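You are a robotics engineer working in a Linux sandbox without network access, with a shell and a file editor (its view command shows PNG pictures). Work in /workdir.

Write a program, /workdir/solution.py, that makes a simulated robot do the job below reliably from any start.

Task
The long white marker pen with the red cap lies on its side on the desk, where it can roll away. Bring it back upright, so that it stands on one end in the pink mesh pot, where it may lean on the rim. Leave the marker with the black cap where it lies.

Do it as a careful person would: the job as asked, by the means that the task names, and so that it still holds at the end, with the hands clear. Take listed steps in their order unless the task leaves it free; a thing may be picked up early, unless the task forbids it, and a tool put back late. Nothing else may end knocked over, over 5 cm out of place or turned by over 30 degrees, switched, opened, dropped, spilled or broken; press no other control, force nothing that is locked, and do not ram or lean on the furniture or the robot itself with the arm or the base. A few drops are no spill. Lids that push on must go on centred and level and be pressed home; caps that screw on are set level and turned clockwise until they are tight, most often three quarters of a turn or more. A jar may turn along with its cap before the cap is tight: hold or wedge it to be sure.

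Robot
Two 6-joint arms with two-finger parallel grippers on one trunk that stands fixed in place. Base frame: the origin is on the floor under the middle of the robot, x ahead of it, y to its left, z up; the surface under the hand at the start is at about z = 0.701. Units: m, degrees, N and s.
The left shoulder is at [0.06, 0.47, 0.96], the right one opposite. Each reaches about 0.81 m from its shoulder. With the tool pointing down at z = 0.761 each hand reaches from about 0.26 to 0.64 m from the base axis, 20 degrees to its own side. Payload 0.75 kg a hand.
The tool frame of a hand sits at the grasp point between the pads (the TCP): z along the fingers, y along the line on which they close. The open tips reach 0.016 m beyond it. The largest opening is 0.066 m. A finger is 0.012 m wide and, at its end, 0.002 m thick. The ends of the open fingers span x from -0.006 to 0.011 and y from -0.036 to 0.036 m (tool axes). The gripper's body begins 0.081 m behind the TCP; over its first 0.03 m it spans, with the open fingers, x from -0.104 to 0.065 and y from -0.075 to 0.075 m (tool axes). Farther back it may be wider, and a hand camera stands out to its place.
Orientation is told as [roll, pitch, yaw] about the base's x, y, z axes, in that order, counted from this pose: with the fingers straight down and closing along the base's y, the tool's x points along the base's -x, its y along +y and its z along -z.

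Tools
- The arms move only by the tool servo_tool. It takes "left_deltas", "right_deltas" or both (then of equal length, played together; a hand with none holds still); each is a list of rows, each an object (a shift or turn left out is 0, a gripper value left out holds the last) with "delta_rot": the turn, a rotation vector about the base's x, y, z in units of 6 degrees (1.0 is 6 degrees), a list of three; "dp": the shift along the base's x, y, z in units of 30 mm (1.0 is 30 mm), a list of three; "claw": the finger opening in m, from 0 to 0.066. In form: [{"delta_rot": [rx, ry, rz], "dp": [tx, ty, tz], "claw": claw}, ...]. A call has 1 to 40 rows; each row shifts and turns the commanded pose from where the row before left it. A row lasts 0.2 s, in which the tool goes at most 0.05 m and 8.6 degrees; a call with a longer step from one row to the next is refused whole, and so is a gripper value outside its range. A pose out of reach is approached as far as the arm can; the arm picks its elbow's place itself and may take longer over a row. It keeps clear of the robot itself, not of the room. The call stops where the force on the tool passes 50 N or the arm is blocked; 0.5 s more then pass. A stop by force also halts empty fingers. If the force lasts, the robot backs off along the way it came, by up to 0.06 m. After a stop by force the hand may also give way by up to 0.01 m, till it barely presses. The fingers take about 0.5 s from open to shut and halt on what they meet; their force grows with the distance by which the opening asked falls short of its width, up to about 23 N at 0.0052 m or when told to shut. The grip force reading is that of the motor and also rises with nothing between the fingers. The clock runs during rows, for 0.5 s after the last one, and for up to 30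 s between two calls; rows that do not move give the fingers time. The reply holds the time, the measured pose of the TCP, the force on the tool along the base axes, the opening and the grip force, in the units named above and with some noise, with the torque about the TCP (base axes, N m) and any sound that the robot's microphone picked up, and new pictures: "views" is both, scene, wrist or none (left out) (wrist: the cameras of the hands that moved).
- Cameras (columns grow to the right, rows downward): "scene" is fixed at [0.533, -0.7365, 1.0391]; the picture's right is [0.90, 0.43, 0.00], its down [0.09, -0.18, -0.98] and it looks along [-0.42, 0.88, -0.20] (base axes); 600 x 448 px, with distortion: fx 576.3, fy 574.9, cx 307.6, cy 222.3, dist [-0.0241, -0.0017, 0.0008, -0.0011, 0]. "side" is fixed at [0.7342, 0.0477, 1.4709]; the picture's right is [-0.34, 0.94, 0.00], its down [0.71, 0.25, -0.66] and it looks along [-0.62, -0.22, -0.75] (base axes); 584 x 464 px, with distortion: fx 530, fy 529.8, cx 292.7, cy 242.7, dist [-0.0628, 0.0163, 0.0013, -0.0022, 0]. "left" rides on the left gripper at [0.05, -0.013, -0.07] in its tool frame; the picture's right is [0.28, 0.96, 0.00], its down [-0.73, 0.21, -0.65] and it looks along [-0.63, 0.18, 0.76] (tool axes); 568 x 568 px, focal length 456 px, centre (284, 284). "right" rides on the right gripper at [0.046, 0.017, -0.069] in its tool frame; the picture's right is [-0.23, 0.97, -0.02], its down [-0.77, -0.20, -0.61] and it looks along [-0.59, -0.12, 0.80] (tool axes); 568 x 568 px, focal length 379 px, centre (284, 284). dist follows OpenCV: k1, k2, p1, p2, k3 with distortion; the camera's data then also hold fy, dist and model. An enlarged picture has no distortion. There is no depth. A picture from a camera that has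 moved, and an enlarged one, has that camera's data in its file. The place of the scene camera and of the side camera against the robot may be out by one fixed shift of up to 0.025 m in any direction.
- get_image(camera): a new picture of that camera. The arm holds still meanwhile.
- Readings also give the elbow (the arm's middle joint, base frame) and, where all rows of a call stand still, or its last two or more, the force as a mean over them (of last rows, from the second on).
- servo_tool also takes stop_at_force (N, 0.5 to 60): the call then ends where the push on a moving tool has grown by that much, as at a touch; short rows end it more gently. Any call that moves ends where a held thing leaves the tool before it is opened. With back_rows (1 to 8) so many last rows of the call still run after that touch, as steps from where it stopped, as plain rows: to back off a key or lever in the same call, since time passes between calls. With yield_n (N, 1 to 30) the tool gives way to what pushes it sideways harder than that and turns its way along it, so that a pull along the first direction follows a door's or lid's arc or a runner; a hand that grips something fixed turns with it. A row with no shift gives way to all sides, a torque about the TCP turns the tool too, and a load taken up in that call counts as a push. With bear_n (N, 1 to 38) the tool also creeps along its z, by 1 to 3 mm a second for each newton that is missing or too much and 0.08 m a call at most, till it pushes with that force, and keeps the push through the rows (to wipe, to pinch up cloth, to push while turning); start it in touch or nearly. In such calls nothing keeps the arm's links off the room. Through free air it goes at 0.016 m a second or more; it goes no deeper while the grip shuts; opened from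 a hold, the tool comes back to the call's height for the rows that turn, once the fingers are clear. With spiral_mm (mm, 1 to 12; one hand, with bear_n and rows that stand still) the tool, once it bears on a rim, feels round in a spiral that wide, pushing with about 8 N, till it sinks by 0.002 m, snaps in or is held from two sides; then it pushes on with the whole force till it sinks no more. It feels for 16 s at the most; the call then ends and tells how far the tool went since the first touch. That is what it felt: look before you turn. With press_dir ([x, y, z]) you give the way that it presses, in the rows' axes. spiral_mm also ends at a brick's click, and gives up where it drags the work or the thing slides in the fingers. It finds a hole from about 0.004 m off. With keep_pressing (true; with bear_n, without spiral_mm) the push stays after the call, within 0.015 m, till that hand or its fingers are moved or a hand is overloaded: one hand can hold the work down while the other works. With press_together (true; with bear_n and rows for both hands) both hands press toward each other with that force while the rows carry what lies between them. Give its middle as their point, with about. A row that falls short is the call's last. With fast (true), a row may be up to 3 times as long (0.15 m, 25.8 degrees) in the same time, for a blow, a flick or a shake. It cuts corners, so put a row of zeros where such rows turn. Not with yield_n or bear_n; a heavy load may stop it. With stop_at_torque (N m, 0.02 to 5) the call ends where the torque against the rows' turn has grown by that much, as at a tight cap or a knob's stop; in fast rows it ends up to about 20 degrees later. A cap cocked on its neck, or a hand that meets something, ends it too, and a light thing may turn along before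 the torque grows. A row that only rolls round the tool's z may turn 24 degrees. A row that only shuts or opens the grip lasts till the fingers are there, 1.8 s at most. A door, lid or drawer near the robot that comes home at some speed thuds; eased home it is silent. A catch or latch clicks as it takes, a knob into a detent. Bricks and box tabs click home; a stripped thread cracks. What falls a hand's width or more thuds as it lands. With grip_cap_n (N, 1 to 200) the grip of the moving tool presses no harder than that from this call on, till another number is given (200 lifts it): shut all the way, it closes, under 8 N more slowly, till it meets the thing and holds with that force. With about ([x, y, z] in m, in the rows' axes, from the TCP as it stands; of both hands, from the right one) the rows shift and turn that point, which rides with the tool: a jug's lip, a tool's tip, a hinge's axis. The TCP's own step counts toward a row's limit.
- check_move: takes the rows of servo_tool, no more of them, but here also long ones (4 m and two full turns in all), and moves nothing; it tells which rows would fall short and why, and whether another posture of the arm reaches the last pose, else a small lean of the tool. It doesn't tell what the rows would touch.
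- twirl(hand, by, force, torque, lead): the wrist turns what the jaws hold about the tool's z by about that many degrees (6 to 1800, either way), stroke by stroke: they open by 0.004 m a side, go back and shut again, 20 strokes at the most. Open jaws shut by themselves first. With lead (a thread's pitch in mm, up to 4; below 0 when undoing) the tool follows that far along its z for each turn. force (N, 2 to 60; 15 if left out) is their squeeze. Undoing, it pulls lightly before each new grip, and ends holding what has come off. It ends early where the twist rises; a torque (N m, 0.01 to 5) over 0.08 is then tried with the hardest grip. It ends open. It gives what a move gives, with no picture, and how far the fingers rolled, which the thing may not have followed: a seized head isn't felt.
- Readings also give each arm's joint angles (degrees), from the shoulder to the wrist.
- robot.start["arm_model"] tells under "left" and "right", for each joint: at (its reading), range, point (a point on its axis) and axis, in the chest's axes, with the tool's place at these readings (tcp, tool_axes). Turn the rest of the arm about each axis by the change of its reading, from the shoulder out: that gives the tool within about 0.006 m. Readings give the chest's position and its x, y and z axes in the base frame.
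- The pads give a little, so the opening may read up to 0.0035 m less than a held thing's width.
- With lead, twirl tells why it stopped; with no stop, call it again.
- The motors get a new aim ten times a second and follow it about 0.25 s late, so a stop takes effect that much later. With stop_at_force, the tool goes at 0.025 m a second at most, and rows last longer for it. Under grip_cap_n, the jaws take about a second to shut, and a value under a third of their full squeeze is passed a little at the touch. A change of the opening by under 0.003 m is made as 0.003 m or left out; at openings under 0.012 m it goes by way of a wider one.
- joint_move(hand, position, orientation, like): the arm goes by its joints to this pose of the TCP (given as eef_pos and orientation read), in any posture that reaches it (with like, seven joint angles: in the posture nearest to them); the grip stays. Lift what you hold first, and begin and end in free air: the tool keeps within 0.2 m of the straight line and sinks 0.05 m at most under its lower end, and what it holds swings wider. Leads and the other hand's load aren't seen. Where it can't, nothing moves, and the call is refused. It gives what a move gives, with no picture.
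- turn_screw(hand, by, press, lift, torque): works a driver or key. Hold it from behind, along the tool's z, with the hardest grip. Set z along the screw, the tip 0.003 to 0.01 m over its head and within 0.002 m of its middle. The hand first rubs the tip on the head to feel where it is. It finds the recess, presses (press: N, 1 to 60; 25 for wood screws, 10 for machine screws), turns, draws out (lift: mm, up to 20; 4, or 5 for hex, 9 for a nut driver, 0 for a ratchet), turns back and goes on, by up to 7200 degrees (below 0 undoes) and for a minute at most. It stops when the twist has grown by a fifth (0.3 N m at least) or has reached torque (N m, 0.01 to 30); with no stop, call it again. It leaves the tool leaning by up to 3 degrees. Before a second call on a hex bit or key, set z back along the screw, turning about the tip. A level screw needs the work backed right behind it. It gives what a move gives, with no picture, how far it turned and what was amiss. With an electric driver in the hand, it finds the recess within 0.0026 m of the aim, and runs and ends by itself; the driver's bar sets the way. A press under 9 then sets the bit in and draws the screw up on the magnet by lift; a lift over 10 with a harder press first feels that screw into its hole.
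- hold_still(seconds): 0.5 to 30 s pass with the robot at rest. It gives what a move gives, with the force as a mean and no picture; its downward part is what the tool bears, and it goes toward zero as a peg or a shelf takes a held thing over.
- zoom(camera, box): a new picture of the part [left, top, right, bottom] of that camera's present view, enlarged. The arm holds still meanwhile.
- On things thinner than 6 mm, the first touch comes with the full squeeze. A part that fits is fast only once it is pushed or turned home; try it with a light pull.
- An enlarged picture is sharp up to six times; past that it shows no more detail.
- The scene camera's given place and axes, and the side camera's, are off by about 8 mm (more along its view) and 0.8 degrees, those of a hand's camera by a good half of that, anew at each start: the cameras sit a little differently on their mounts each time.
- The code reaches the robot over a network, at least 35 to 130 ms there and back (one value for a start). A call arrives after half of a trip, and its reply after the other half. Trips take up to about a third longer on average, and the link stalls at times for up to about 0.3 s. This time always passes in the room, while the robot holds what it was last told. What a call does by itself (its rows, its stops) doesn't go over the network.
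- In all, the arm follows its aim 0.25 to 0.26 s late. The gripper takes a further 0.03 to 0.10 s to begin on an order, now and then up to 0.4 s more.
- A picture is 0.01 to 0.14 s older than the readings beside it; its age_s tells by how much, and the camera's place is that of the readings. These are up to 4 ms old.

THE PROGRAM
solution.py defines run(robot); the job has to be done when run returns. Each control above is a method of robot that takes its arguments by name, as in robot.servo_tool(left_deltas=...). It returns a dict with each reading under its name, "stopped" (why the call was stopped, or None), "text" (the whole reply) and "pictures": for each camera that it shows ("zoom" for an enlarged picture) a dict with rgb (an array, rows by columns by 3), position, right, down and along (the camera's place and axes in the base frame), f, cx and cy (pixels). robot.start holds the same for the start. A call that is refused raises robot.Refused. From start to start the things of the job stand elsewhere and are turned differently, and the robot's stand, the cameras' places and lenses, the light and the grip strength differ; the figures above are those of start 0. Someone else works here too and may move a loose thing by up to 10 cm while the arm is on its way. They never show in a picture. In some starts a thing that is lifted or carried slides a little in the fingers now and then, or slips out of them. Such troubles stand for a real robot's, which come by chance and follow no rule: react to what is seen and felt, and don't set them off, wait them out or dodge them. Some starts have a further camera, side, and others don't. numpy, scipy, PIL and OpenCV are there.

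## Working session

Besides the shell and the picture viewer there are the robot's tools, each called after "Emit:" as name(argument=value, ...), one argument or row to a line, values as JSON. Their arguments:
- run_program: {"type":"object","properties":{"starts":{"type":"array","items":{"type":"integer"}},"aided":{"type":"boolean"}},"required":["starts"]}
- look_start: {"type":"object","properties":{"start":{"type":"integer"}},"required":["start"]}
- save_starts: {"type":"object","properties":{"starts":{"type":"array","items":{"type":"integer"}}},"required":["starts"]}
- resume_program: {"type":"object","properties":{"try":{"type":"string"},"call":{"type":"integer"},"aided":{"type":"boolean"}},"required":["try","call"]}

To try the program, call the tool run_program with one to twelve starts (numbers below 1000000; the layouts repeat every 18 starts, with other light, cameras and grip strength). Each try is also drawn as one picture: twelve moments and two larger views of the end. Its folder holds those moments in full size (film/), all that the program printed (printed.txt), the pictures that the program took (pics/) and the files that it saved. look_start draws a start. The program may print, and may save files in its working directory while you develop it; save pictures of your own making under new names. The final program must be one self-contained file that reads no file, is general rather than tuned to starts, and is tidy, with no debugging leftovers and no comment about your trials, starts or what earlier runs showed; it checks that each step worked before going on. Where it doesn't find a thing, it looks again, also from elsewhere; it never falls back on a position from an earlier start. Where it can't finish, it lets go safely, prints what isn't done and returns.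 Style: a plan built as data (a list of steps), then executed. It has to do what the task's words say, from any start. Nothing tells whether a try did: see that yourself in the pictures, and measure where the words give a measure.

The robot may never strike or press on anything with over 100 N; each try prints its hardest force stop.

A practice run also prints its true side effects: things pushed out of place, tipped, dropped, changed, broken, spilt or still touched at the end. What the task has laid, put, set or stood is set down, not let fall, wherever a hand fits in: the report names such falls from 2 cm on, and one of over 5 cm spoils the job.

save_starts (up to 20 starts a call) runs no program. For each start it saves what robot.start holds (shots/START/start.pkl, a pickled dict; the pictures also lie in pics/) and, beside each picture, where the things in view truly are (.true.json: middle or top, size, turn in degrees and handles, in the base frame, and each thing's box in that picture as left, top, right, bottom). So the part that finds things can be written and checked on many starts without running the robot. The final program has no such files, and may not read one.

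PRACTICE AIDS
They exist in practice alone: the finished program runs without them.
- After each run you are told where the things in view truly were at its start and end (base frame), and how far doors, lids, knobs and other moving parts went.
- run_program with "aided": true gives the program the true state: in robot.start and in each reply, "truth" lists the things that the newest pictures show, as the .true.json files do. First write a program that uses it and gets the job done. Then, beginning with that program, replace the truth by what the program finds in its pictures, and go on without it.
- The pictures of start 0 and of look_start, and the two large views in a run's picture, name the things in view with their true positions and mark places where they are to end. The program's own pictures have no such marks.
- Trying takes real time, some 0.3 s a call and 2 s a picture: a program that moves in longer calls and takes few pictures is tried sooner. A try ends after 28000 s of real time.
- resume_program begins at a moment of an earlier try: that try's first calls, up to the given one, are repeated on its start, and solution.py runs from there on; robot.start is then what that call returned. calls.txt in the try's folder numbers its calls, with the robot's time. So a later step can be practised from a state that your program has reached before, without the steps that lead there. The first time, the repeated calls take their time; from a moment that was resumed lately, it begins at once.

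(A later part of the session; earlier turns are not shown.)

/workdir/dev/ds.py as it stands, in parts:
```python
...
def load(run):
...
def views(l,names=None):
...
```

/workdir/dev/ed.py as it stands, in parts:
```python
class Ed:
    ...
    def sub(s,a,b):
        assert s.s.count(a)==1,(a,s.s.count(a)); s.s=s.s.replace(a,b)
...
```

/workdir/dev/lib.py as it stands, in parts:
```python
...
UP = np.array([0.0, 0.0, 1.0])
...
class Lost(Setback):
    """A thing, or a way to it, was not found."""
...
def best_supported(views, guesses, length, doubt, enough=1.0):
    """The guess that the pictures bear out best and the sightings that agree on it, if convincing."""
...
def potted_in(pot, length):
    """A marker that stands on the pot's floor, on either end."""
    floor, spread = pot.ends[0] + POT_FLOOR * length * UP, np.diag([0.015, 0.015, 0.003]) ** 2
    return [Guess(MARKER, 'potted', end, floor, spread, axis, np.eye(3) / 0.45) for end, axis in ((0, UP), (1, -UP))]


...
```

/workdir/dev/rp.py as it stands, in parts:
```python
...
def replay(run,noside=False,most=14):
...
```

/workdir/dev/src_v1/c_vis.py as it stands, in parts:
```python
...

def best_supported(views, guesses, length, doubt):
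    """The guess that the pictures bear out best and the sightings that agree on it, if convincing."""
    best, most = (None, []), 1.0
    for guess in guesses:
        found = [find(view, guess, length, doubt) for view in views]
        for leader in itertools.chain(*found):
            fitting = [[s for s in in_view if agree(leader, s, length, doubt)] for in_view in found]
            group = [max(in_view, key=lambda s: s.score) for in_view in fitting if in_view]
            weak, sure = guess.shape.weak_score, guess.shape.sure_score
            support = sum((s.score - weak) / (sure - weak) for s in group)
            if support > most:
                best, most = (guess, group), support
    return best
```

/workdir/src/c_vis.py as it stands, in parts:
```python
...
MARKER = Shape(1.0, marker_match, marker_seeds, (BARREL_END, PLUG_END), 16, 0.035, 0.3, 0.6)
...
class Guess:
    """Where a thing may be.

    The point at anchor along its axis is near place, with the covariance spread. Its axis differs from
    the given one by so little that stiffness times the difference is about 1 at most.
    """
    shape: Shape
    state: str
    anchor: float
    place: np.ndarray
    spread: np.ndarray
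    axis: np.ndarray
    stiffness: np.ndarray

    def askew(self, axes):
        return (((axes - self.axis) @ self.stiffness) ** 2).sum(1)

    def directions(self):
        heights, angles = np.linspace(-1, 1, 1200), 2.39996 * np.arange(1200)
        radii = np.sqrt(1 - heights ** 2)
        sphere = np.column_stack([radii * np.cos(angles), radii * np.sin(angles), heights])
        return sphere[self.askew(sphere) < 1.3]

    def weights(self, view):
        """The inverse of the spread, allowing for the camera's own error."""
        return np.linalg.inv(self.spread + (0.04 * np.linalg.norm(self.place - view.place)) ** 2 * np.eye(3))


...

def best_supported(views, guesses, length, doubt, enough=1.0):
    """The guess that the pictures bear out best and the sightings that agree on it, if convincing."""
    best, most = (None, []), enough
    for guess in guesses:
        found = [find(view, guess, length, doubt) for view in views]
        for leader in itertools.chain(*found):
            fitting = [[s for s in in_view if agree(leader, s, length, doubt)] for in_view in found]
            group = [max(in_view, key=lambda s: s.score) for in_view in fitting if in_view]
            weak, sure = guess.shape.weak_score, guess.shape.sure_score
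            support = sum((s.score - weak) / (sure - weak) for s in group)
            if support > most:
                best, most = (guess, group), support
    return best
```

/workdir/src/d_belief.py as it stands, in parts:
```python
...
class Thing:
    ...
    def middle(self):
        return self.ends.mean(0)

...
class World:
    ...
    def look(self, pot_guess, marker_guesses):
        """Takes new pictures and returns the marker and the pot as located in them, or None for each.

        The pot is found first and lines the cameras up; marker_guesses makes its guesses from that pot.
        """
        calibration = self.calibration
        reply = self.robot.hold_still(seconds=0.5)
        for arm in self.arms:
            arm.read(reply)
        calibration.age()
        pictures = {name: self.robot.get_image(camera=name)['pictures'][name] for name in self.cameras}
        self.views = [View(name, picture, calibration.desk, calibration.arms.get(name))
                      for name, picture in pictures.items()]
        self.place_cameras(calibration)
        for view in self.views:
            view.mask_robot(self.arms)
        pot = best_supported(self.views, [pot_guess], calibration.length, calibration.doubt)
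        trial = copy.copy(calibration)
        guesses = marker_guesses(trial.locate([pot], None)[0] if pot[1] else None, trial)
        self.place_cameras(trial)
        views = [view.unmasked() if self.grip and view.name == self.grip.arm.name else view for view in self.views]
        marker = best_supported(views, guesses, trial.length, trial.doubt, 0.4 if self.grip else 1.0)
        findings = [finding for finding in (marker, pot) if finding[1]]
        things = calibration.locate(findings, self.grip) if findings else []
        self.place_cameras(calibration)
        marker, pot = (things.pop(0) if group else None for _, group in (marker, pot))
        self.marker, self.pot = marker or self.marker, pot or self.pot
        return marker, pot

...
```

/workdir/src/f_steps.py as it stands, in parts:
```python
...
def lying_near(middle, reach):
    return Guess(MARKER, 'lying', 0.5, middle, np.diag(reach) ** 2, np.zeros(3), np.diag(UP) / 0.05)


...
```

```bash
cd /workdir && cat src/e_plan.py
```

```text
# ---------------------------------------------------------------- choosing grips and ways

@dataclass
class Grip:
    """How a hand holds the marker.

    end is 1 where the cap's end is in the hand and -1 for the plug's; tip is the free end and way the
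    direction to it, both in the tool frame.
    """
    arm: Arm
    end: int
    tip: np.ndarray
    way: np.ndarray

    @property
    def kind(self):
        return self.arm.name, self.end, self.way[0] > 0

    def tool_pose(self, tip, way, closing):
        """The tool pose that puts the free end at tip, pointing along way, the jaws along closing."""
        axes = frame(way, closing) @ frame(self.way, np.array([0.0, 1.0, 0.0])).T
        return tip - axes @ self.tip, axes

    def level_pose(self, marker):
        """The tool pose at which the held marker lies as the given one does."""
        way = -self.end * unit(marker.axis * FLAT)
        return self.tool_pose(marker.ends[::self.end][0], way, np.sign(self.way[0]) * np.cross(way, UP))

    def approach(self, axes):
        """The side to come from so that the hand's camera has the marker in view."""
        return UP if self.way[0] > 0 else -axes[:, 2]

    def held_ends(self, place, axes, length):
        return (place + np.array([self.tip, self.tip - length * self.way]) @ axes.T)[::self.end]


@dataclass
class Option:
    """A way to do part of the job, its cost and the postures above and at its goal."""
    cost: float
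    grip: Grip = None
    above: np.ndarray = None
    at: np.ndarray = None


NO_OPTION = Option(np.inf)


def cheapest(options):
    return min(options, key=lambda option: option.cost, default=NO_OPTION)


def grips(world, leans, insets):
    """Grips with the fingers leaning along the marker, inset from one end, each with a cost."""
    length = world.calibration.length
    for arm, end, facing, lean, inset in itertools.product(world.arms, (1, -1), (-1, 1), leans, insets):
        way = np.array([facing * np.cos(lean), 0, np.sin(lean)])
        down = np.array([-facing * np.sin(lean), 0, np.cos(lean)])
        pad = FINGER_TIP.mean(0) * [1, 0, 0]
        pad[2] = ((FINGER_TIP @ down).max() - BARREL_RADIUS * length - pad @ down) / down[2]
        grip = Grip(arm, end, pad + (length - inset) * way, way)
        unusual = 1.5 * (facing > 0) + 0.8 * (end < 0) + 3 * abs(lean - leans[0]) + 10 * abs(inset - insets[0])
        yield Option(unusual + 0.3 * min(world.tried[grip.kind], 6), grip)


def descent(world, grip, pose, offset, width):
    """The option of coming to a tool pose from an offset."""
    arm, (place, axes) = grip.arm, pose
    at = arm.inverse(place, axes)
    above = None if at is None else arm.inverse(place + offset, axes)
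    if above is None or np.abs(above - at).max() > 1.2:
        return NO_OPTION
    cramped = max(1 - min(arm.room(at), arm.room(above)) / 0.25, 0)
    return Option(world.risk(arm, at, width) + world.risk(arm, above, width) + 4 * cramped ** 2, grip, above, at)


def level_option(world, grip, marker):
    """The option of taking up, or laying down, a marker that lies as given."""
    pose = grip.level_pose(marker)
    return descent(world, grip, pose, HOVER * grip.approach(pose[1]), ASTRIDE)


def pot_options(world, grip):
    """The options of lowering the marker into the pot, with the hand on any side of it."""
    length = world.calibration.length
    floor, drop = world.pot.ends[0] + POT_FLOOR * length * UP, (POT_HEIGHT * length + ABOVE_RIM) * UP
    options = [descent(world, grip, grip.tool_pose(floor, -UP, closing), drop, LOOSE) for closing in headings(48)]
    return [option for option in options if option.grip]


def sameness(a, b):
    """A cost for two postures being so alike that they give the same views."""
    return 3.0 * (np.abs(a - b).max() < 0.35)


def nearest_option(options, posture, elsewhere=False):
    """The cheapest option, counting the way from a posture and, if asked, shunning that posture."""
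    return cheapest(replace(option, cost=option.cost + 0.6 * np.abs(option.above - posture).max()
                            + elsewhere * sameness(option.above, posture)) for option in options)


def direct_way(world, marker, pot_ways):
    """The best pick of a lying marker by a hand that can also stand it in the pot, and that placing."""
    best = NO_OPTION, NO_OPTION
    for choice, options in pot_ways:
        pick = level_option(world, choice.grip, marker)
        if pick.grip:
            placing = nearest_option(options, pick.above)
            pick.cost += choice.cost + placing.cost
            if pick.cost < best[0].cost:
                best = pick, placing
    return best


def resting_places(world):
    """Poses in which the marker could lie on bare desk, the roomiest places only, each with a cost."""
    length = world.calibration.length
    height = world.calibration.desk + BARREL_RADIUS * length
    spots = np.array(list(itertools.product(np.arange(0.3, 0.55, 0.04), np.arange(-0.24, 0.25, 0.04), [height])))
    spots = spots[np.linalg.norm((spots - world.pot.middle) * FLAT, axis=1) > length]
    spots = spots[np.argsort(0.25 * np.abs(spots[:, 1]) - np.minimum(world.clutter.bare_around(spots), 0.09))[:30]]
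    for spot, axis in itertools.product(spots, headings(12)):
        line = spot + np.outer(np.linspace(-0.5, 0.5, 5), axis) * length
        room = world.clutter.bare_around(line).min()
        if room > 0.02:
            yield 6 * max(1 - room / 0.07, 0), Thing('lying', line[[0, -1]])


def relay_way(world, pot_ways):
    """The best pick and laying down that bring the marker to where there is a direct way."""
    picks = []
    for choice in grips(world, (0.17, 0.0, 0.35, 0.52), (0.4 * world.calibration.length, 0.022)):
        pick = level_option(world, choice.grip, world.marker)
        if pick.grip:
            picks.append(replace(pick, cost=pick.cost + choice.cost))
    picks = sorted(picks, key=lambda option: option.cost)[:6]
    places = [(cost + direct_way(world, place, pot_ways)[0].cost, place) for cost, place in resting_places(world)]
    best = NO_OPTION, NO_OPTION
    for pick, (cost, place) in itertools.product(picks, sorted(places, key=lambda entry: entry[0])[:40]):
        laying = level_option(world, pick.grip, place)
        if laying.grip:
            cost += pick.cost + nearest_option([laying], pick.above).cost
            if cost < best[0].cost:
                best = replace(pick, cost=cost), laying
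    return best


def lookout(arm, target, height, back=0.25, swing=0.0):
    """A posture in which the hand's camera looks at a target from some way back, or None."""
    facing = about_z(swing) @ unit((target - arm.shoulder) * FLAT)
    place = (target - back * facing) * FLAT + height * UP
    tilt = np.clip(np.arctan2(back + 0.05, height + 0.07 - target[2]) - 0.6, 0, 0.5)
    axes = np.column_stack([-facing, np.cross(UP, facing), -UP]) @ about_y(-tilt)
    return arm.inverse(place, axes) if place[0] > 0.15 else None


def watch_post(world, arm, target, busy, elsewhere):
    """A lookout on a target for the idle arm, clear of the other arm's busy postures."""
    options = []
    for back, swing, height in itertools.product((0.25, 0.32, 0.4, 0.5), (0, 0.4, -0.4, 0.8, -0.8), (0.3, 0.38)):
        posture = lookout(arm, target, world.calibration.desk + height, back, swing)
        if posture is not None:
            cost = world.crowding(arm, posture, busy) + world.risk(arm, posture, WIDE, wanted=0.06)
            cost += 4 * back + abs(swing) + 3 * height + elsewhere * sameness(posture, arm.posture)
            options.append(Option(cost, at=posture))
    return cheapest(options)


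def route(world, arm, goal):
    """Postures that lead to a goal, over a hump where the plain way comes too near something."""
    def cost(postures):
        total = 0.0
        for start, end in itertools.pairwise([arm.posture] + postures):
            span = np.abs((end - start) * [1, 1, 1, 0.4, 0.4, 0.4]).max()
            samples = np.linspace(start, end, int(span / 0.05) + 2)
            total += span * np.mean([0.3 + world.risk(arm, q, arm.width, held, 0.05)
                                     + world.crowding(arm, q, [world.other(arm).posture]) for q in samples])
        return total

    if world.clutter is None:
        return [goal]
    held = world.grip if world.grip and world.grip.arm is arm else None
    ways = [[goal]]
    for height in (0.04, 0.08, 0.14):
        first, middle, last = (arm.raised(q, height) for q in np.linspace(arm.posture, goal, 3))
        ways += [[middle, goal], [first, goal], [last, goal], [first, last, goal]]
    return min(ways, key=cost)
```

```bash
cd /workdir && cat src/f_steps.py; cat dev/build.sh; cat dev/trailer.py
```

```text
# ---------------------------------------------------------------- looking

def lying_near(middle, reach):
    return Guess(MARKER, 'lying', 0.5, middle, np.diag(reach) ** 2, np.zeros(3), np.diag(UP) / 0.05)


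def pot_near(middle, reach):
    return Guess(POT, 'standing', POT_HEIGHT / 2, middle, np.diag(reach) ** 2, UP, np.eye(3) / 0.045)


def held_in(grip, calibration):
    """A marker that may have slid along itself, or pivoted, between the pads."""
    place, axes = calibration.true_pose(grip.arm)
    plug, cap = grip.held_ends(place, axes, calibration.length)
    axis, closing = unit(cap - plug), axes[:, 1]
    inset = (place + 0.008 * axes[:, 2] - plug) @ axis
    spread = 0.003 ** 2 * np.eye(3) + 0.008 ** 2 * np.outer(axis, axis)
    return Guess(MARKER, 'held', inset / calibration.length, plug + inset * axis, spread,
                 axis, np.eye(3) / 0.6 + np.outer(closing, closing) / 0.05)


def potted_in(pot, length):
    """A marker that stands on the pot's floor, on either end."""
    floor, spread = pot.ends[0] + POT_FLOOR * length * UP, np.diag([0.015, 0.015, 0.003]) ** 2
    return [Guess(MARKER, 'potted', end, floor, spread, axis, np.eye(3) / 0.45) for end, axis in ((0, UP), (1, -UP))]


def look_around(world):
    """Looks for the pot and the marker anywhere on the desk and, once it has been handled, in the pot."""
    middle = np.array([0.43, 0.0, world.calibration.desk + 0.01])
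    anywhere = (0.2, 0.35, 0.012 if world.clutter else 0.05)

    def marker_guesses(pot, calibration):
        return [lying_near(middle, anywhere)] + (potted_in(pot, calibration.length) if pot and world.pick else [])

    return world.look(pot_near(middle + 0.04 * UP, anywhere), marker_guesses)


def look_at_lying(world):
    """Looks for the lying marker, and the pot, about where they were."""
    return world.look(pot_near(world.pot.middle, NEARBY), lambda *_: [lying_near(world.marker.middle, NEARBY)])


def look_at_held(world):
    """Looks at the marker in the hand and at the pot, and brings the grip up to date."""
    grip = world.grip
    marker, pot = world.look(pot_near(world.pot.middle, NEARBY), lambda _, trial: [held_in(grip, trial)])
    check_held(world)
    if marker:
        place, axes = world.calibration.true_pose(grip.arm)
        free, gripped = (marker.ends[::grip.end] - place) @ axes
        world.grip = replace(grip, tip=free, way=unit(free - gripped))
    return marker, pot


def holds_marker(world):
    return world.grip is not None and 0.07 < world.grip.arm.width / world.calibration.length < 0.19


def check_held(world):
    if not holds_marker(world):
        raise Setback('the marker is not between the fingers')


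def tip_from_pot(world):
    """How far the held marker's free end is from the pot's axis, and how high above the desk."""
    place, axes = world.calibration.true_pose(world.grip.arm)
    off = place + axes @ world.grip.tip - world.pot.ends[0]
    return np.hypot(*off[:2]), off[2]


def stands_in_pot(world):
    """Whether the marker was last seen on one end on the pot's floor."""
    marker, length = world.marker, world.calibration.length
    foot = marker.ends[marker.ends[:, 2].argmin()] - world.pot.ends[0]
    return (marker.state == 'potted' and abs(marker.axis[2]) > 0.7
            and np.hypot(*foot[:2]) < POT_RADIUS * length and foot[2] < 0.2 * length)


# ---------------------------------------------------------------- steps

def travel(world, arm, goal, claw=None):
    """Takes an arm to a posture and checks that it got there."""
    arm.follow(route(world, arm, goal), 0.028 if world.grip else 0.035, claw)
    place, axes = arm.forward(goal)[:2]
    if np.linalg.norm(place - arm.place) > 0.05 or np.linalg.norm(turn_vector(axes @ arm.axes.T)) > 0.2:
        raise Setback(f'the {arm.name} hand did not get where it was sent')


def steer(world, arm, place, axes):
    """Moves the hand's true pose, as far as it is known, to the given one."""
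    true_place, true_axes = world.calibration.true_pose(arm)
    arm.shift(place - true_place, turn_vector(axes @ true_axes.T))


def survey(world):
    """Finds the marker and the pot, from one pair of lookouts after another, and maps the rest."""
    calibration = world.calibration
    for targets in LOOKOUTS:
        height = calibration.desk + 0.33 if world.clutter else 1.13
        for arm, target in sorted(zip(world.arms, targets), key=lambda entry: entry[0].place[2]):
            posture = lookout(arm, np.append(target, calibration.desk), height)
            if posture is not None:
                travel(world, arm, posture, WIDE)
        marker, pot = look_around(world)
        if marker and pot and (marker.state == 'lying' or stands_in_pot(world)):
            world.clutter = Clutter(world.views, calibration, marker, pot)
            return
    raise Lost('the marker is not to be seen' if pot else 'the pot is not to be seen')


def post_watcher(world, arm, target, busy, elsewhere=False):
    """Puts the idle hand out of the way, with its camera on the target."""
    post = watch_post(world, arm, target, busy, elsewhere)
    if post.at is not None:
        travel(world, arm, post.at)


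def hover_over_marker(world, pick):
    world.pick = pick
    world.tried[pick.grip.kind] += 1
    travel(world, pick.grip.arm, pick.above, ASTRIDE)


def straddle_marker(world):
    """Brings the open fingers down on both sides of the marker until they touch the desk."""
    grip, planned = world.pick.grip, (world.marker, world.pot)
    for heights, allowed in (((0.055, 0.034), np.inf), ((0.018, 0.008), 0.014)):
        marker, _ = look_at_lying(world)
        if marker is None:
            raise Setback('the marker is not seen where it was')
        for name, now, before in zip(('marker', 'pot'), (marker, world.pot), planned):
            if np.linalg.norm(now.ends - before.ends, axis=1).max() > 0.03:
                raise Setback(f'the {name} is not where the plan had it')
        place, axes = grip.level_pose(marker)
        if np.linalg.norm((place - world.calibration.true_pose(grip.arm)[0]) * FLAT) > allowed:
            raise Setback('the fingers are not over the marker')
        for height in heights:
            steer(world, grip.arm, place + height * UP, axes)
    if not grip.arm.feel_down(0.035):
        raise Setback('the fingers do not find the desk')
    if world.calibration.true_pose(grip.arm)[0][2] > place[2] + 0.011:
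        raise Setback('the fingers stop above the desk')
    world.calibration.touched_desk(grip.arm)


def grip_marker(world):
    """Shuts the fingers and checks by their opening and by sight that they have the marker."""
    world.pick.grip.arm.set_jaws(0.0)
    world.grip = world.pick.grip
    if not holds_marker(world) or look_at_held(world)[0] is None:
        world.grip = None
        raise Setback('the red marker is not seen between the fingers')


def lift_marker(world):
    """Lifts the marker until its free end, too, is clear of the desk."""
    world.grip.arm.rise(0.05)
    look_at_held(world)
    world.grip.arm.rise(0.05 - tip_from_pot(world)[1])
    check_held(world)


def carry_over_pot(world, elsewhere=False):
    """Turns the marker upright on the way to a place above the pot; elsewhere asks for new views of it."""
    arm, other = world.grip.arm, world.other(world.grip.arm)
    placing = nearest_option(pot_options(world, world.grip), arm.posture, elsewhere)
    if placing.cost > TOO_RISKY:
        raise Setback('the hand cannot get over the pot as it holds the marker')
    busy = [*np.linspace(arm.posture, placing.above, 4), placing.at]
    if elsewhere or world.crowding(other, other.posture, busy) > 1:
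        post_watcher(world, other, world.pot.ends[1], busy, elsewhere)
    travel(world, arm, placing.above)
    check_held(world)


def steer_tip(world, height):
    """Steers the upright marker's lower end to a height above the pot's foot, on the pot's axis."""
    grip = world.grip
    closing = world.calibration.true_pose(grip.arm)[1][:, 1]
    steer(world, grip.arm, *grip.tool_pose(world.pot.ends[0] + height * UP, -UP, closing))
    check_held(world)


def enter_pot(world):
    """Lines the marker up with the pot's mouth and dips it in, looking again after every move."""
    rim = POT_HEIGHT * world.calibration.length
    for _ in range(10):
        marker, pot = look_at_held(world)
        aside, height = tip_from_pot(world)
        seen = marker is not None and pot is not None
        if seen and aside < 0.018 and height < rim - 0.003:
            return
        if not seen or aside > (0.04 if height > rim + 0.008 else 0.018) or abs(marker.axis[2]) < 0.95:
            world.grip.arm.rise(rim + ABOVE_RIM - height)
            carry_over_pot(world, elsewhere=not seen)
        elif aside < 0.01 and height < rim + 0.04:
            steer_tip(world, rim - 0.018)
        else:
            steer_tip(world, rim + 0.022)
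    raise Setback('the marker is not seen to enter the pot')


def lower_into_pot(world):
    """Lowers the marker until it stands on the pot's floor."""
    length = world.calibration.length
    floor = POT_FLOOR * length
    while (height := tip_from_pot(world)[1]) > floor + 0.016:
        goal = max(height - 0.02, floor + 0.009)
        steer_tip(world, goal)
        if tip_from_pot(world)[1] > height - 0.4 * (height - goal):
            break
    for _ in range(2):
        rests = world.grip.arm.feel_down(tip_from_pot(world)[1] - floor + 0.009)
        look_at_held(world)
        aside, height = tip_from_pot(world)
        if aside < POT_RADIUS * length and height < floor + (0.014 if rests else 0.005):
            return
    raise Setback('the marker is not seen to stand on the floor of the pot')


def let_go(world):
    """Opens the fingers and lifts them clear of the marker."""
    arm = world.grip.arm
    arm.set_jaws(LOOSE)
    if arm.width < LOOSE - 0.006:
        raise Setback('the fingers do not open')
    world.grip = None
    arm.rise(0.1)


def lay_marker(world, laying):
    """Carries the marker to a resting place and lowers it onto the desk, the hand leaning as at the pick."""
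    planned = world.pick.grip
    arm = planned.arm
    travel(world, arm, laying.above)
    look_at_held(world)
    place, axes = arm.forward(laying.at)[:2]
    sag = max((axes @ (planned.tip - world.grip.tip))[2], 0)
    for height in (0.05, 0.025, 0.009):
        steer(world, arm, place + (height + sag) * UP, axes)
    check_held(world)
    if not arm.feel_down(0.03 + sag):
        raise Setback('the marker does not come to rest on the desk')


def put_back(world):
    """Lays a marker that is still in the hand on a bare part of the desk, or else where it came from."""
    arm, length = world.grip.arm, world.calibration.length
    aside, height = tip_from_pot(world)
    arm.rise((POT_HEIGHT * length if aside < length else 0) + 0.05 - height)
    options = [replace(world.pick, cost=TOO_RISKY)]
    for cost, place in resting_places(world):
        laying = level_option(world, world.pick.grip, place)
        if laying.grip:
            options.append(replace(laying, cost=laying.cost + cost))
    lay_marker(world, nearest_option(options, arm.posture))


def rest_marker(world):
    """Lowers the marker straight down until it rests on something."""
    if not world.grip.arm.feel_down(tip_from_pot(world)[1] + 0.03):
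        raise Setback('the marker finds nothing to rest on')


def clear_hand(world, arm):
    """Opens a hand that is down among the things and lifts it."""
    arm.set_jaws(max(LOOSE, min(arm.width, ASTRIDE)))
    arm.rise(0.08)


# ---------------------------------------------------------------- the plan

@dataclass
class Step:
    name: str
    action: Callable
    arguments: tuple = ()


SURVEY = Step('survey the desk', survey)
LET_GO = Step('let go and lift the hand clear', let_go)


def make_plan(world):
    """The steps that stand the marker in the pot or, failing that, lay it where this becomes possible."""
    pot_ways = [(choice, pot_options(world, choice.grip)) for choice in grips(world, (0.52, 0.35), (0.021,))]
    pot_ways = [(choice, options) for choice, options in pot_ways if options]
    pick, goal = direct_way(world, world.marker, pot_ways)
    target = world.pot.ends[1]
    delivery = [Step('carry the marker upright over the pot', carry_over_pot),
                Step('dip it into the pot', enter_pot),
                Step('lower it to the floor of the pot', lower_into_pot)]
    if pick.cost > GOOD_ENOUGH:
        relay_pick, laying = relay_way(world, pot_ways)
        if relay_pick.cost + RELAY_COST < pick.cost:
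            pick, goal = relay_pick, laying
            target = pick.grip.arm.forward(laying.at)[0]
            delivery = [Step('lay the marker within better reach', lay_marker, (laying,))]
    if pick.cost > TOO_RISKY:
        raise Lost('no hand has a clear way to bring the marker to the pot')
    busy = [pick.at, *np.linspace(pick.above, goal.above, 5), goal.at]
    return [Step('post the idle hand to watch', post_watcher, (world.other(pick.grip.arm), target, busy)),
            Step('bring a hand over the marker', hover_over_marker, (pick,)),
            Step('lower the fingers around it', straddle_marker),
            Step('grip it', grip_marker),
            Step('lift it', lift_marker),
            *delivery,
            LET_GO]


def safety_plan(world):
    """The steps that leave both hands empty and above the things."""
    if holds_marker(world):
        return [Step('lay the marker back on the desk', put_back), LET_GO]
    world.grip = None
    return [Step(f'lift the {arm.name} hand clear', clear_hand, (arm,))
            for arm in world.arms if arm.place[2] < world.calibration.desk + 0.16]


def last_resort_plan(world):
    return [Step('rest the marker where it is', rest_marker), LET_GO] if holds_marker(world) else []


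def execute(world, plan):
    for step in plan:
        try:
            step.action(world, *step.arguments)
        except Setback as setback:
            raise type(setback)(f'{step.name}: {setback}') from setback


def run(robot):
    world, times_lost = World(robot), 0
    for rounds_left in range(ROUNDS, -1, -1):
        try:
            execute(world, safety_plan(world) + [SURVEY])
            if stands_in_pot(world):
                print('Done: the red marker stands in the pot.')
                return
            if rounds_left:
                execute(world, make_plan(world))
        except Setback as setback:
            print(f'Setback - {setback}')
            times_lost += isinstance(setback, Lost)
            if times_lost == MOST_LOST:
                break
    for plan in (safety_plan, last_resort_plan):
        try:
            execute(world, plan(world))
        except Setback as setback:
            print(f'Setback - {setback}')
    print('Not done: the red marker has not been seen to stand in the pot.')
#!/bin/bash
cd /workdir; cat src/*.py > dev/final.py; cat src/*.py dev/trailer.py > dev/lib.py
case "$1" in final) cp dev/final.py solution.py;; noside) sed 's/^_NOSIDE = False/_NOSIDE = True/' dev/lib.py > solution.py;; *) cp dev/lib.py solution.py;; esac
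python3 -c "import ast;ast.parse(open('solution.py').read())"


# ---- development harness
import pickle as _pk, time as _tm
_run = run
_LOG = []
_NOSIDE = False
_LOOKS = []
def _strip(r): return dict(r, pictures={n: {k: v for k, v in p.items() if k != 'rgb'} for n, p in (r.get('pictures') or {}).items()})
class _Spy:
    def __init__(s, robot):
        s.r = robot; s.start = dict(robot.start); s.Refused = robot.Refused; s.truth = {}; s.t = 0
        if _NOSIDE: s.start['pictures'] = {k: v for k, v in s.start['pictures'].items() if k != 'side'}
        _LOG.append(('start', {}, _strip(s.start)))
    def __getattr__(s, name):
        def f(**kw):
            r = getattr(s.r, name)(**kw); _LOG.append((name, kw, _strip(r))); s.t = r.get('t', s.t)
            if r.get('pictures') and r.get('truth'): s.truth = r['truth']
            for l in r['text'].split('\n'):
                if 'reach' in l or 'sound' in l or 'stopped' in l or 'heard' in l: print('   !', s.t, l[:150])
            return r
        return f
def _hook(spy):
    np.set_printoptions(precision=1, suppress=True, linewidth=200)
    look0, loc0, exe0, plan0 = World.look, Calibration.locate, execute, make_plan
    info = {}
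    def locate(self, findings, grip):
        before = [list(g) for _, g in findings]
        out = loc0(self, findings, grip)
        info['s'] = ' | '.join(gu.state[:4] + ' ' + ' '.join(f"{s.view.name[:2]}{s.score * 100:.0f}{'' if any(s is x for x in g) else 'X'}" for s in b) for (gu, g), b in zip(findings, before))
        info['f'] = before
        return out
    def look(self, *a, **k):
        grip = self.grip; n0 = len(_LOG); info['g'] = []; info['b'] = None
        info['s'] = ''; info['f'] = []; t0 = _tm.process_time(); m, p = look0(self, *a, **k); c = self.calibration
        txt = f"  look t{spy.t} cpu{_tm.process_time() - t0:.1f} {info['s']}"
        th = spy.truth
        _LOOKS.append(dict(t=spy.t, truth=th[:2] if th else None, guesses=info['g'], length=c.length, doubt=c.doubt, desk=c.desk, holder=grip and grip.arm.name,
            grip=grip and (grip.end, grip.tip, grip.way), reply=_LOG[n0][2], marker=m and m.ends, pot=p and p.ends,
            views=[dict(name=v.name, pic=_LOG[n0 + 1 + i][2]['pictures'][v.name], before=info['b'][i], after=(v.place, v.axes)) for i, v in enumerate(self.views)]))
        if th:
            txt += f" dL{(c.length - th[1]['size'][2] / POT_HEIGHT) * 1000:.1f} dz{(c.desk - th[1]['foot_top_z'][0]) * 1000:.1f}"
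            if m: txt += f" m{(m.middle - th[0]['centre']) * 1000}"
            if p: txt += f" p{(p.middle - th[1]['centre']) * 1000}"
        else:
            txt += f" L{c.length * 1000:.1f} z{c.desk * 1000:.1f}" + (f" m{m.middle * 1000}" if m else '') + (f" p{p.middle * 1000}" if p else '')
        print(txt, 'eL', np.degrees(c.mean[c.slots['left'][:3]]), 'eR', np.degrees(c.mean[c.slots['right'][:3]]))
        if hasattr(spy.r, 'on_look') and 'on_look' in type(spy.r).__dict__: spy.r.on_look(self, info['f'], m, p)
        return m, p
    bs0 = best_supported
    def bs(views, guesses, *a):
        info['b'] = [(v.place, v.axes) for v in views]; info['g'] = [(g.state, g.anchor, g.place, g.spread, g.axis, g.stiffness) for g in guesses][::-1][::-1] if not info['g'] else info['g'] + [(g.state, g.anchor, g.place, g.spread, g.axis, g.stiffness) for g in guesses]
        return bs0(views, guesses, *a)
    def exe(world, plan):
        for st in plan:
            g = world.grip
            print(' step', st.name, spy.t, (f"tip{g.tip * 1000} lean{np.degrees(np.arcsin(g.way[2])):.0f} w{g.arm.width} pot{np.array(tip_from_pot(world)) * 1000}" if g else ''))
            exe0(world, [st])
    def plan(world):
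        t0 = _tm.process_time(); p = plan0(world)
        for st in p:
            if st.action is hover_over_marker:
                k = st.arguments[0]; print(f" PLAN {k.grip.arm.name} end{k.grip.end} way{k.grip.way} tip{k.grip.tip * 1000} cost{k.cost:.1f} steps{len(p)} cpu{_tm.process_time() - t0:.1f}")
        return p
    World.look, Calibration.locate = look, locate
    globals().update(execute=exe, make_plan=plan, best_supported=bs)
def run(robot):
    import contextlib, io, os
    spy = _Spy(robot); _hook(spy)
    if 'on_look' in type(robot).__dict__: return _run(spy)
    buf = io.StringIO()
    try:
        with contextlib.redirect_stdout(buf): _run(spy)
    finally:
        _pk.dump(_LOG, open('log.pkl', 'wb')); _pk.dump(dict(start=_LOG[0][2], looks=_LOOKS), open('looks.pkl', 'wb')); open('trace.txt', 'w').write(buf.getvalue())
        print('\n'.join(l[:110] for l in buf.getvalue().split('\n') if l[:1] not in ' '))
```

```bash
cd /workdir && cat dev/at.py dev/rp.py && python3 dev/at.py /tmp/a.png 420 012_start34:67.9 012_start34:83.1 012_start34:103.9
```

```text
# dev/at.py out size run:t [run:t ...]  -> tiles the pictures of the look at time t
import sys; sys.path.insert(0,'dev')
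from ds import *
out=sys.argv[1]; sz=int(sys.argv[2]); rows=[]
for a in sys.argv[3:]:
    run,t=a.split(':'); l=min(load('runs/'+run),key=lambda x:abs(x['t']-float(t))); ims=[]
    for v in l['views']:
        im=cv2.imread(v['file']); h,w=im.shape[:2]; k=sz/max(h,w); im=cv2.resize(im,(int(w*k),int(h*k)),interpolation=cv2.INTER_AREA)
        c=np.zeros((sz,sz,3),np.uint8); c[:im.shape[0],:im.shape[1]]=im; cv2.putText(c,f"{run} {l['t']} {v['name']}",(4,16),0,0.5,(0,255,0),1); ims.append(c)
    while len(ims)<4: ims.append(ims[0]*0)
    rows.append(np.hstack(ims))
cv2.imwrite(out,np.vstack(rows))
# replays the looks of logged runs through the present perception; dev/rp.py pattern [-v] [-noside]
import sys; sys.path.insert(0,'dev')
from ds import *
np.set_printoptions(precision=1,suppress=True,linewidth=200)
def replay(run,noside=False,most=14):
    looks=load(run)[:most]; cur={}
    class R:
        start=dict(looks[0]['start'],pictures={v['name']:0 for v in looks[0]['views'] if not(noside and v['name']=='side')})
        def hold_still(s,**k): return cur['l']['reply']
        def get_image(s,camera):
            v=[v for v in cur['l']['views'] if v['name']==camera][0]; return {'pictures':{camera:dict(v['pic'],rgb=cv2.imread(v['file'])[:,:,::-1])}}
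    w=S.World(R()); loc0=S.Calibration.locate
    def locate(self,findings,grip):
        before=[list(g) for _,g in findings]; out=loc0(self,findings,grip)
        cur['s']=' | '.join(gu.state[:4]+' '+' '.join(f"{s.view.name[:2]}{s.score*100:.0f}{'' if any(s is x for x in g) else 'X'}" for s in b) for (gu,g),b in zip(findings,before)); cur['f']=before
        return out
    S.Calibration.locate=locate
    try:
        for l in looks:
            cur.update(l=l,s='',f=[]); c=w.calibration
            if l['holder']:
                if not w.grip:
                    arm=c.arms[l['holder']]; arm.read(l['reply']); c.touched_desk(arm); p,A=c.true_pose(arm); e=(w.marker.ends-p)@A; end=1 if np.linalg.norm(e[1])<np.linalg.norm(e[0]) else -1
                    free,held=e[::end]*[1,0,1]; w.grip=S.Grip(arm,end,free,S.unit(free-held)); w.tried[0]+=1
                    if 'grip' in l: w.grip=S.Grip(arm,*l['grip'])
                try: m,p=S.look_at_held(w)
                except S.Setback: continue
            else:
                w.grip=None; g=l['guesses'][0]; wide=(g[2][0]>0.2 if np.ndim(g[1]) else g[3][0,0]>0.01)
                if wide or w.marker is None: m,p=S.look_around(w)
                else: m,p=w.look(S.pot_near(w.pot.middle,S.NEARBY),lambda *_:[S.lying_near(w.marker.middle,S.NEARBY)])
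            yield l,w,m,p,cur
    finally: S.Calibration.locate=loc0
if __name__=='__main__':
    E={}
    for f in sorted(glob.glob(sys.argv[1]+'/looks.pkl')):
        for l,w,m,p,cur in replay(f[:-10],'-noside' in sys.argv):
            e=1000*(m.middle-p.middle-np.subtract(l['truth'][0]['centre'],l['truth'][1]['centre'])) if m and p and l['truth'] else None
            if e is not None: E.setdefault(l['kind'],[]).append(e)
            if '-v' in sys.argv or not(m and p) or (e is not None and np.linalg.norm(e)>11) or (l['truth'] and (m.state=='potted')!=(l['kind']=='potted')): print(l['id'],l['kind'],cur['s'],e)
    for k,x in E.items(): print(k,len(x),'rms',np.sqrt(np.mean(np.square(x),0)),'mean',np.mean(x,0))
```

View /tmp/a.png

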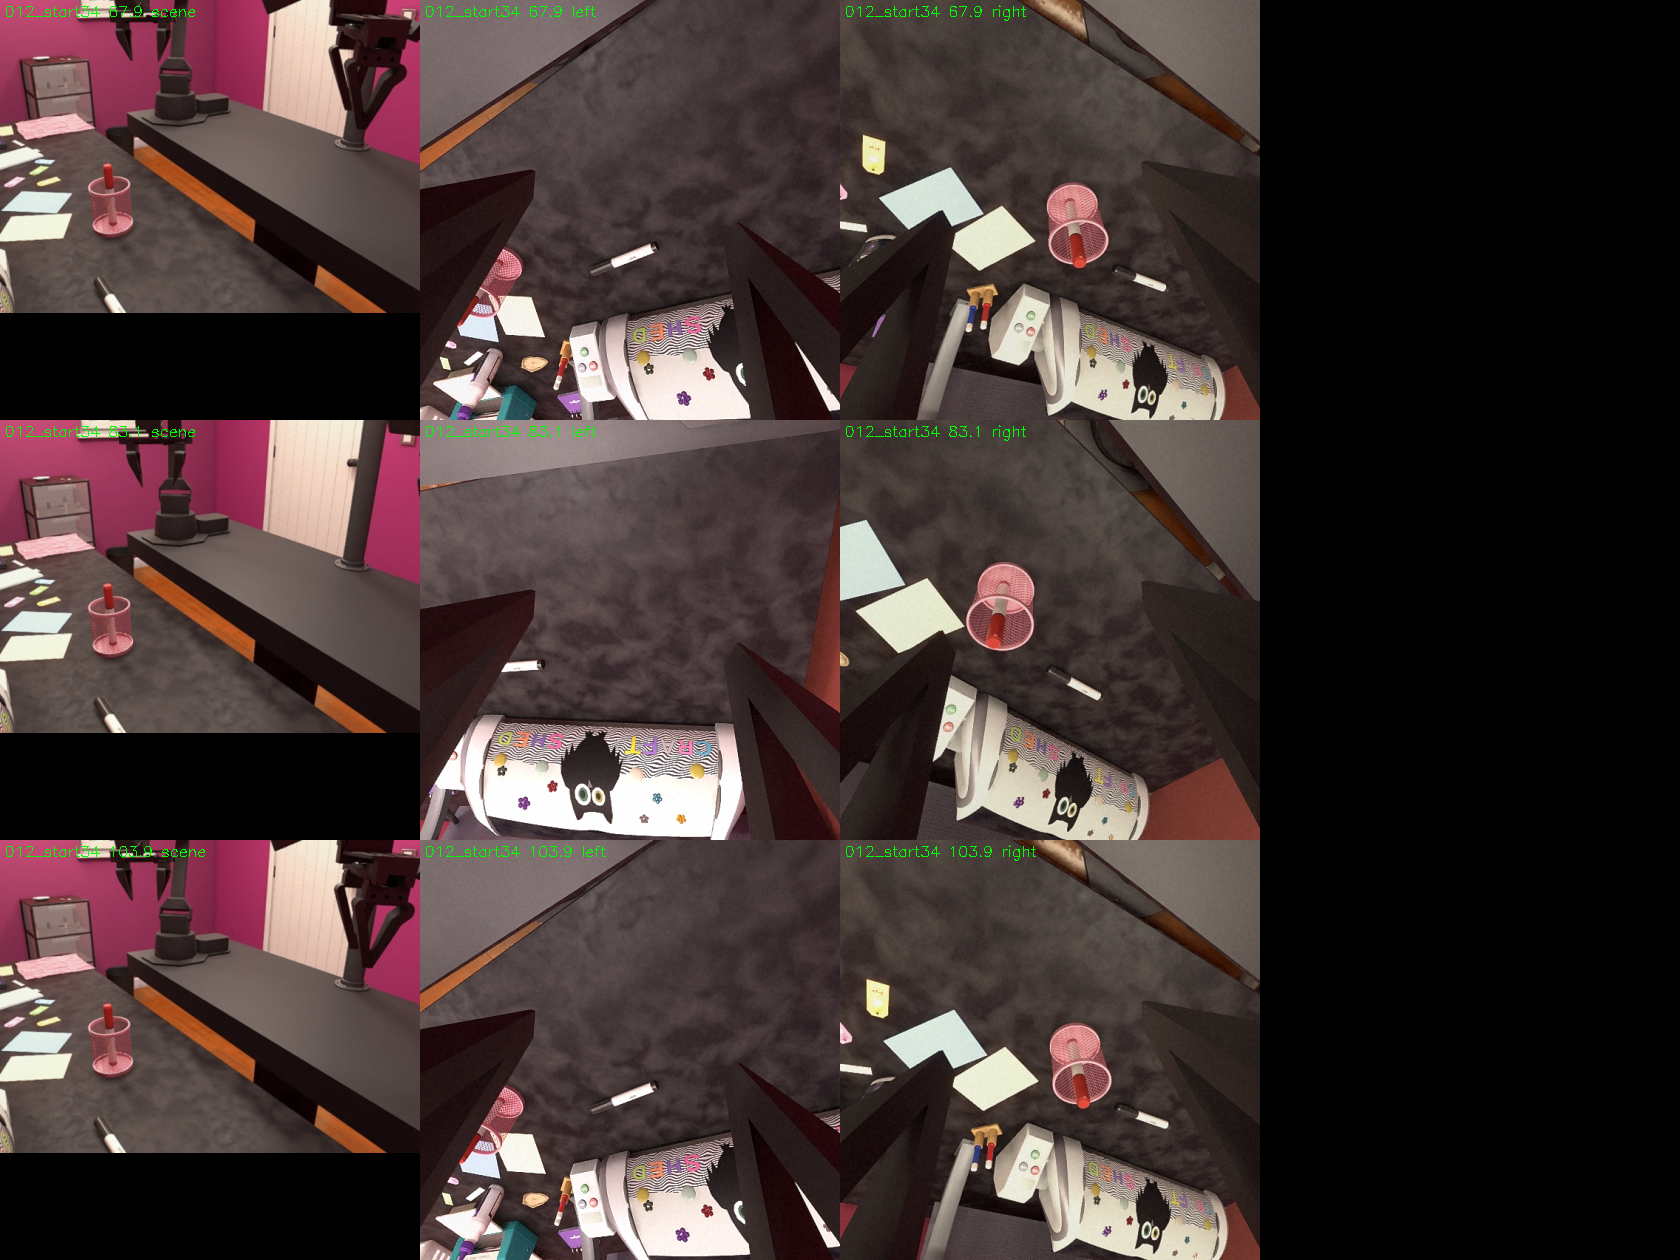

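```bash
cd /workdir && cat dev/ds.py && cat > dev/t4.py <<'EOF'
import sys; sys.path.insert(0,'dev')
from rp import *
from multiprocessing import Pool
def one(a):
    f,noside=a; out=[]
    try:
      for l,w,m,p,cur in replay(f[:-10],noside,30):
        if l['holder'] or p is None or not l['truth']: continue
        c=w.calibration
        g,group=S.best_supported(w.views,S.potted_in(p,c.length),c.length,c.doubt,0.0)
        sup=sum((s.score-0.3)/0.3 for s in group)
        out.append((l['kind'],sup,l['id'],noside,[(s.view.name[:2],round(s.score*100)) for s in group]))
    except Exception as e: print(f,repr(e))
    return out
if __name__=='__main__':
    fs=sorted(glob.glob(sys.argv[1]+'/looks.pkl'))
    with Pool(4) as P: R=sum(P.map(one,[(f,n) for f in fs for n in ((True,False) if '012_' not in f else (True,))],1),[])
    pos=sorted([r for r in R if r[0]=='potted'],key=lambda r:r[1]); neg=sorted([r for r in R if r[0]!='potted'],key=lambda r:-r[1])
    print(len(pos),len(neg))
    for r in pos[:14]+neg[:10]: print(r)
EOF
nproc; time OMP_NUM_THREADS=1 OPENBLAS_NUM_THREADS=1 timeout 570 python3 dev/t4.py 'runs/01[12]_*'
```

```text
import sys,pickle,glob,cv2,numpy as np,types
sys.path.insert(0,'/workdir/dev'); import lib as S
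NOMASK=True
def load(run):
    d=pickle.load(open(f'{run}/looks.pkl','rb'))
    files=sorted((f for f in glob.glob(f'{run}/pics/*.png') if not f.split('/')[-1].startswith('000_')),key=lambda f:int(f.split('/')[-1].split('_')[0])); k=0
    for l in d['looks']:
        l['start']=d['start']; l['run']=run; l['id']=f"{run.split('start')[-1]}:{l['t']:.0f}"
        for v in l['views']: v['file']=files[k]; assert v['name'] in files[k]; k+=1
        if l['truth']:
            m,p=l['truth']; up=m['foot_top_z'][1]-m['foot_top_z'][0]>0.08
            inpot=np.hypot(*np.subtract(m['centre'],p['centre'])[:2])<0.04 and m['foot_top_z'][0]<p['foot_top_z'][1]-0.03
            l['kind']=('inpot' if inpot else 'up' if up else 'flat') if l['holder'] else 'potted' if inpot else 'lying'
        else: l['kind']='?'
    return d['looks']
def views(l,names=None):
    rb=types.SimpleNamespace(start=l['start']); arms={n:S.Arm(rb,n) for n in('left','right')}
    for a in arms.values(): a.read(l['reply'])
    out=[]
    for v in l['views']:
        if names and v['name'] not in names: continue
        pic=dict(v['pic'],rgb=cv2.imread(v['file'])[:,:,::-1]); w=S.View(v['name'],pic,l['desk'],arms.get(v['name'])); w.place,w.axes=v['after' if l['kind']=='potted' else 'before']; w.raw=pic['rgb']; w.arms=arms
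        if hasattr(w,'mask_robot'): w.mask_robot(list(arms.values()))
        if NOMASK and v['name']==l['holder']: w.open[2:-2,2:-2]=1
        out.append(w)
    return out
def guesses(l,marker=True):
    out=[]
    for g in l['guesses']:
        if (g[0]!='standing')!=marker: continue
        if np.ndim(g[1])==0: out.append(S.Guess(S.MARKER if marker else S.POT,*g))
        elif g[0]=='lying': out.append(S.lying_near(g[1],g[2]))
        elif g[0]=='standing': out.append(S.pot_near(g[1],g[2]))
        elif g[0]=='potted': out+=S.potted_in(S.Thing('',l['pot']),l['length'])[::int(g[3][2])][:1]
        else:
            h=l['holder']; A=S.tool_axes(l['reply'][h+'_orientation']); v=[v for v in l['views'] if v['name']==h][0]
            A=v['before'][1]@np.column_stack([v['pic'][k] for k in('right','down','along')]).T@A
            out.append(S.held_near(g[1]+np.outer([-.5,.5],g[3])*l['length'],l['reply'][h+'_eef_pos']+0.008*A[:,2],A[:,1]))
    return out
def true_marker(l):
    m,p=l['truth']; return np.array(m['centre'])+(l['pot'].mean(0)-p['centre'] if l['pot'] is not None else 0)
def everything(pat='runs/0*'): return [l for f in sorted(glob.glob(pat+'/looks.pkl')) for l in load(f[:-10])]
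2
32 109
('potted', 0.3080139440539359, '34:90', True, [('sc', 39)])
('potted', 0.45695730275789603, '34:68', True, [('ri', 44)])
('potted', 0.8798715418421087, '14:70', True, [('ri', 56)])
('potted', 0.9020645848090588, '34:74', True, [('sc', 40), ('le', 47)])
('potted', 0.9349017281751824, '34:83', True, [('sc', 39), ('ri', 49)])
('potted', 1.125416692331621, '29:66', True, [('sc', 39), ('le', 40), ('ri', 45)])
('potted', 1.162226668693918, '18:73', True, [('sc', 54), ('ri', 41)])
('potted', 1.2623027992872207, '34:104', True, [('sc', 40), ('ri', 58)])
('potted', 1.525528245793779, '27:126', True, [('sc', 58), ('ri', 48)])
('potted', 1.753831515981394, '14:70', False, [('sc', 33), ('si', 53), ('ri', 57)])
('potted', 1.8759771565465968, '18:73', False, [('sc', 54), ('si', 51), ('ri', 41)])
('potted', 2.1122055670824387, '21:72', True, [('sc', 58), ('ri', 65)])
('potted', 2.120413467392254, '20:70', True, [('sc', 35), ('le', 63), ('ri', 56)])
('potted', 2.2179337294980024, '24:65', True, [('sc', 34), ('le', 54), ('ri', 68)])
('lying', 0.8668637002984191, '25:47', True, [('sc', 56)])
('lying', 0.8077931875079261, '25:21', True, [('sc', 54)])
('lying', 0.7919653639048276, '25:34', True, [('sc', 54)])
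('lying', 0.6739289573583512, '25:42', True, [('sc', 50)])
('lying', 0.45481492327064743, '29:14', True, [('sc', 44)])
('lying', 0.3975210543402219, '29:19', True, [('sc', 42)])
('lying', 0.39229047720075627, '29:5', True, [('sc', 42)])
('lying', 0.24723815128423182, '19:60', True, [('le', 37)])
('lying', 0.2409897062881152, '19:60', False, [('le', 37)])
('lying', 0.22172040718015595, '22:13', False, [('si', 37)])
real	4m22.516s
user	8m34.983s
sys	0m1.683s
```

```bash
cd /workdir && cat dev/ed.py && PYTHONPATH=dev python3 - <<'EOF'
from ed import Ed
with Ed('src/c_vis.py') as e:
    e.sub('''    the given one by so little that stiffness times the difference is about 1 at most.
    """''','''    the given one by so little that stiffness times the difference is about 1 at most. To be believed, it
    needs so much support from one picture, or so much from several.
    """''')
    e.sub('''    stiffness: np.ndarray

''','''    stiffness: np.ndarray
    needs: tuple = (1.0, 1.0)

''')
    e.sub('def best_supported(views, guesses, length, doubt, enough=1.0):','def best_supported(views, guesses, length, doubt):')
    e.sub('best, most = (None, []), enough','best, most = (None, []), 0.0')
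    e.sub('if support > most:','if support > max(most, guess.needs[len(group) > 1]):')
with Ed('src/d_belief.py') as e:
    e.sub('trial.length, trial.doubt, 0.4 if self.grip else 1.0)','trial.length, trial.doubt)')
with Ed('src/f_steps.py') as e:
    e.sub('np.outer(closing, closing) / 0.05)','np.outer(closing, closing) / 0.05, (0.4, 0.4))')
    e.sub('''    return [Guess(MARKER, 'potted', end, floor, spread, axis, np.eye(3) / 0.45) for end, axis in ((0, UP), (1, -UP))]''',
'''    return [Guess(MARKER, 'potted', end, floor, spread, axis, np.eye(3) / 0.45, (1.1, 0.65))
            for end, axis in ((0, UP), (1, -UP))]''')
    e.sub('''    raise Lost('the marker is not to be seen' if pot else 'the pot is not to be seen')''','''    raise Lost('the marker and the pot are not both to be seen')''')
EOF
dev/build.sh noside
cat > dev/t5.py <<'EOF'
import sys; sys.path.insert(0,'dev')
from ds import *
from multiprocessing import Pool
from dataclasses import replace
def one(f):
    out=[]
    try:
      for l in load(f[:-10]):
        if l['kind']!='potted': continue
        vs=views(l)
        g=replace(S.lying_near(np.array([0.43,0,l['desk']+0.01]),(0.2,0.35,0.012)),needs=(0,0))
        g,group=S.best_supported(vs,[g],l['length'],l['doubt'])
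        sup=sum((s.score-0.3)/0.3 for s in group)
        out.append((round(sup,2),l['id'],[(s.view.name[:2],round(s.score*100),s.middle(l['length']).round(2).tolist()) for s in group],l['truth'][1]['centre']))
    except Exception as e: print(f,repr(e))
    return out
if __name__=='__main__':
    fs=sorted(glob.glob(sys.argv[1]+'/looks.pkl'))
    with Pool(2) as P: R=sum(P.map(one,fs,1),[])
    print(len(R))
    for r in sorted(R,key=lambda r:-r[0])[:12]: print(r)
EOF
time OMP_NUM_THREADS=1 OPENBLAS_NUM_THREADS=1 timeout 570 python3 dev/t5.py 'runs/0*'
```

```text
class Ed:
    def __init__(s,f): s.f=f; s.s=open(f).read()
    def __enter__(s): return s
    def __exit__(s,e,*a):
        if e is None: open(s.f,'w').write(s.s)
    def sub(s,a,b):
        assert s.s.count(a)==1,(a,s.s.count(a)); s.s=s.s.replace(a,b)
    def between(s,a,b,new):
        assert s.s.count(a)==1,(a,s.s.count(a)); i=s.s.index(a); j=s.s.index(b,i) if b else len(s.s); s.s=s.s[:i]+new+s.s[j:]
44
(1.1, '20:70', [('si', 50, [0.42, -0.1, 0.72]), ('le', 43, [0.38, -0.07, 0.77])], [0.383, -0.061, 0.756])
(0.93, '6:85', [('sc', 43, [0.45, -0.05, 0.78]), ('ri', 45, [0.46, -0.04, 0.74])], [0.425, -0.069, 0.769])
(0.86, '10:69', [('sc', 42, [0.45, -0.13, 0.87]), ('ri', 44, [0.5, -0.08, 0.8])], [0.449, -0.118, 0.848])
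(0.84, '22:93', [('sc', 42, [0.58, 0.2, 0.8]), ('ri', 43, [0.62, 0.12, 0.81])], [0.486, -0.006, 0.862])
(0.81, '19:116', [('sc', 42, [0.63, -0.33, 0.79]), ('si', 43, [0.43, -0.21, 0.78])], [0.453, -0.162, 0.85])
(0.7, '4:67', [('sc', 51, [0.42, 0.24, 0.85])], [0.486, -0.006, 0.862])
(0.64, '19:70', [('sc', 49, [0.66, -0.42, 0.78])], [0.453, -0.162, 0.85])
(0.62, '29:66', [('sc', 49, [0.33, 0.16, 0.75])], [0.406, -0.066, 0.767])
(0.59, '2:63', [('sc', 48, [0.6, 0.11, 0.64])], [0.383, -0.061, 0.756])
(0.57, '5:74', [('le', 47, [0.69, -0.12, 0.69])], [0.529, -0.021, 0.749])
(0.57, '25:98', [('ri', 47, [0.46, 0.06, 0.7])], [0.405, -0.013, 0.732])
(0.56, '16:140', [('sc', 39, [0.45, -0.08, 0.76]), ('ri', 38, [0.46, -0.08, 0.71])], [0.406, -0.124, 0.778])
real	0m19.885s
user	0m36.083s
sys	0m0.669s
```

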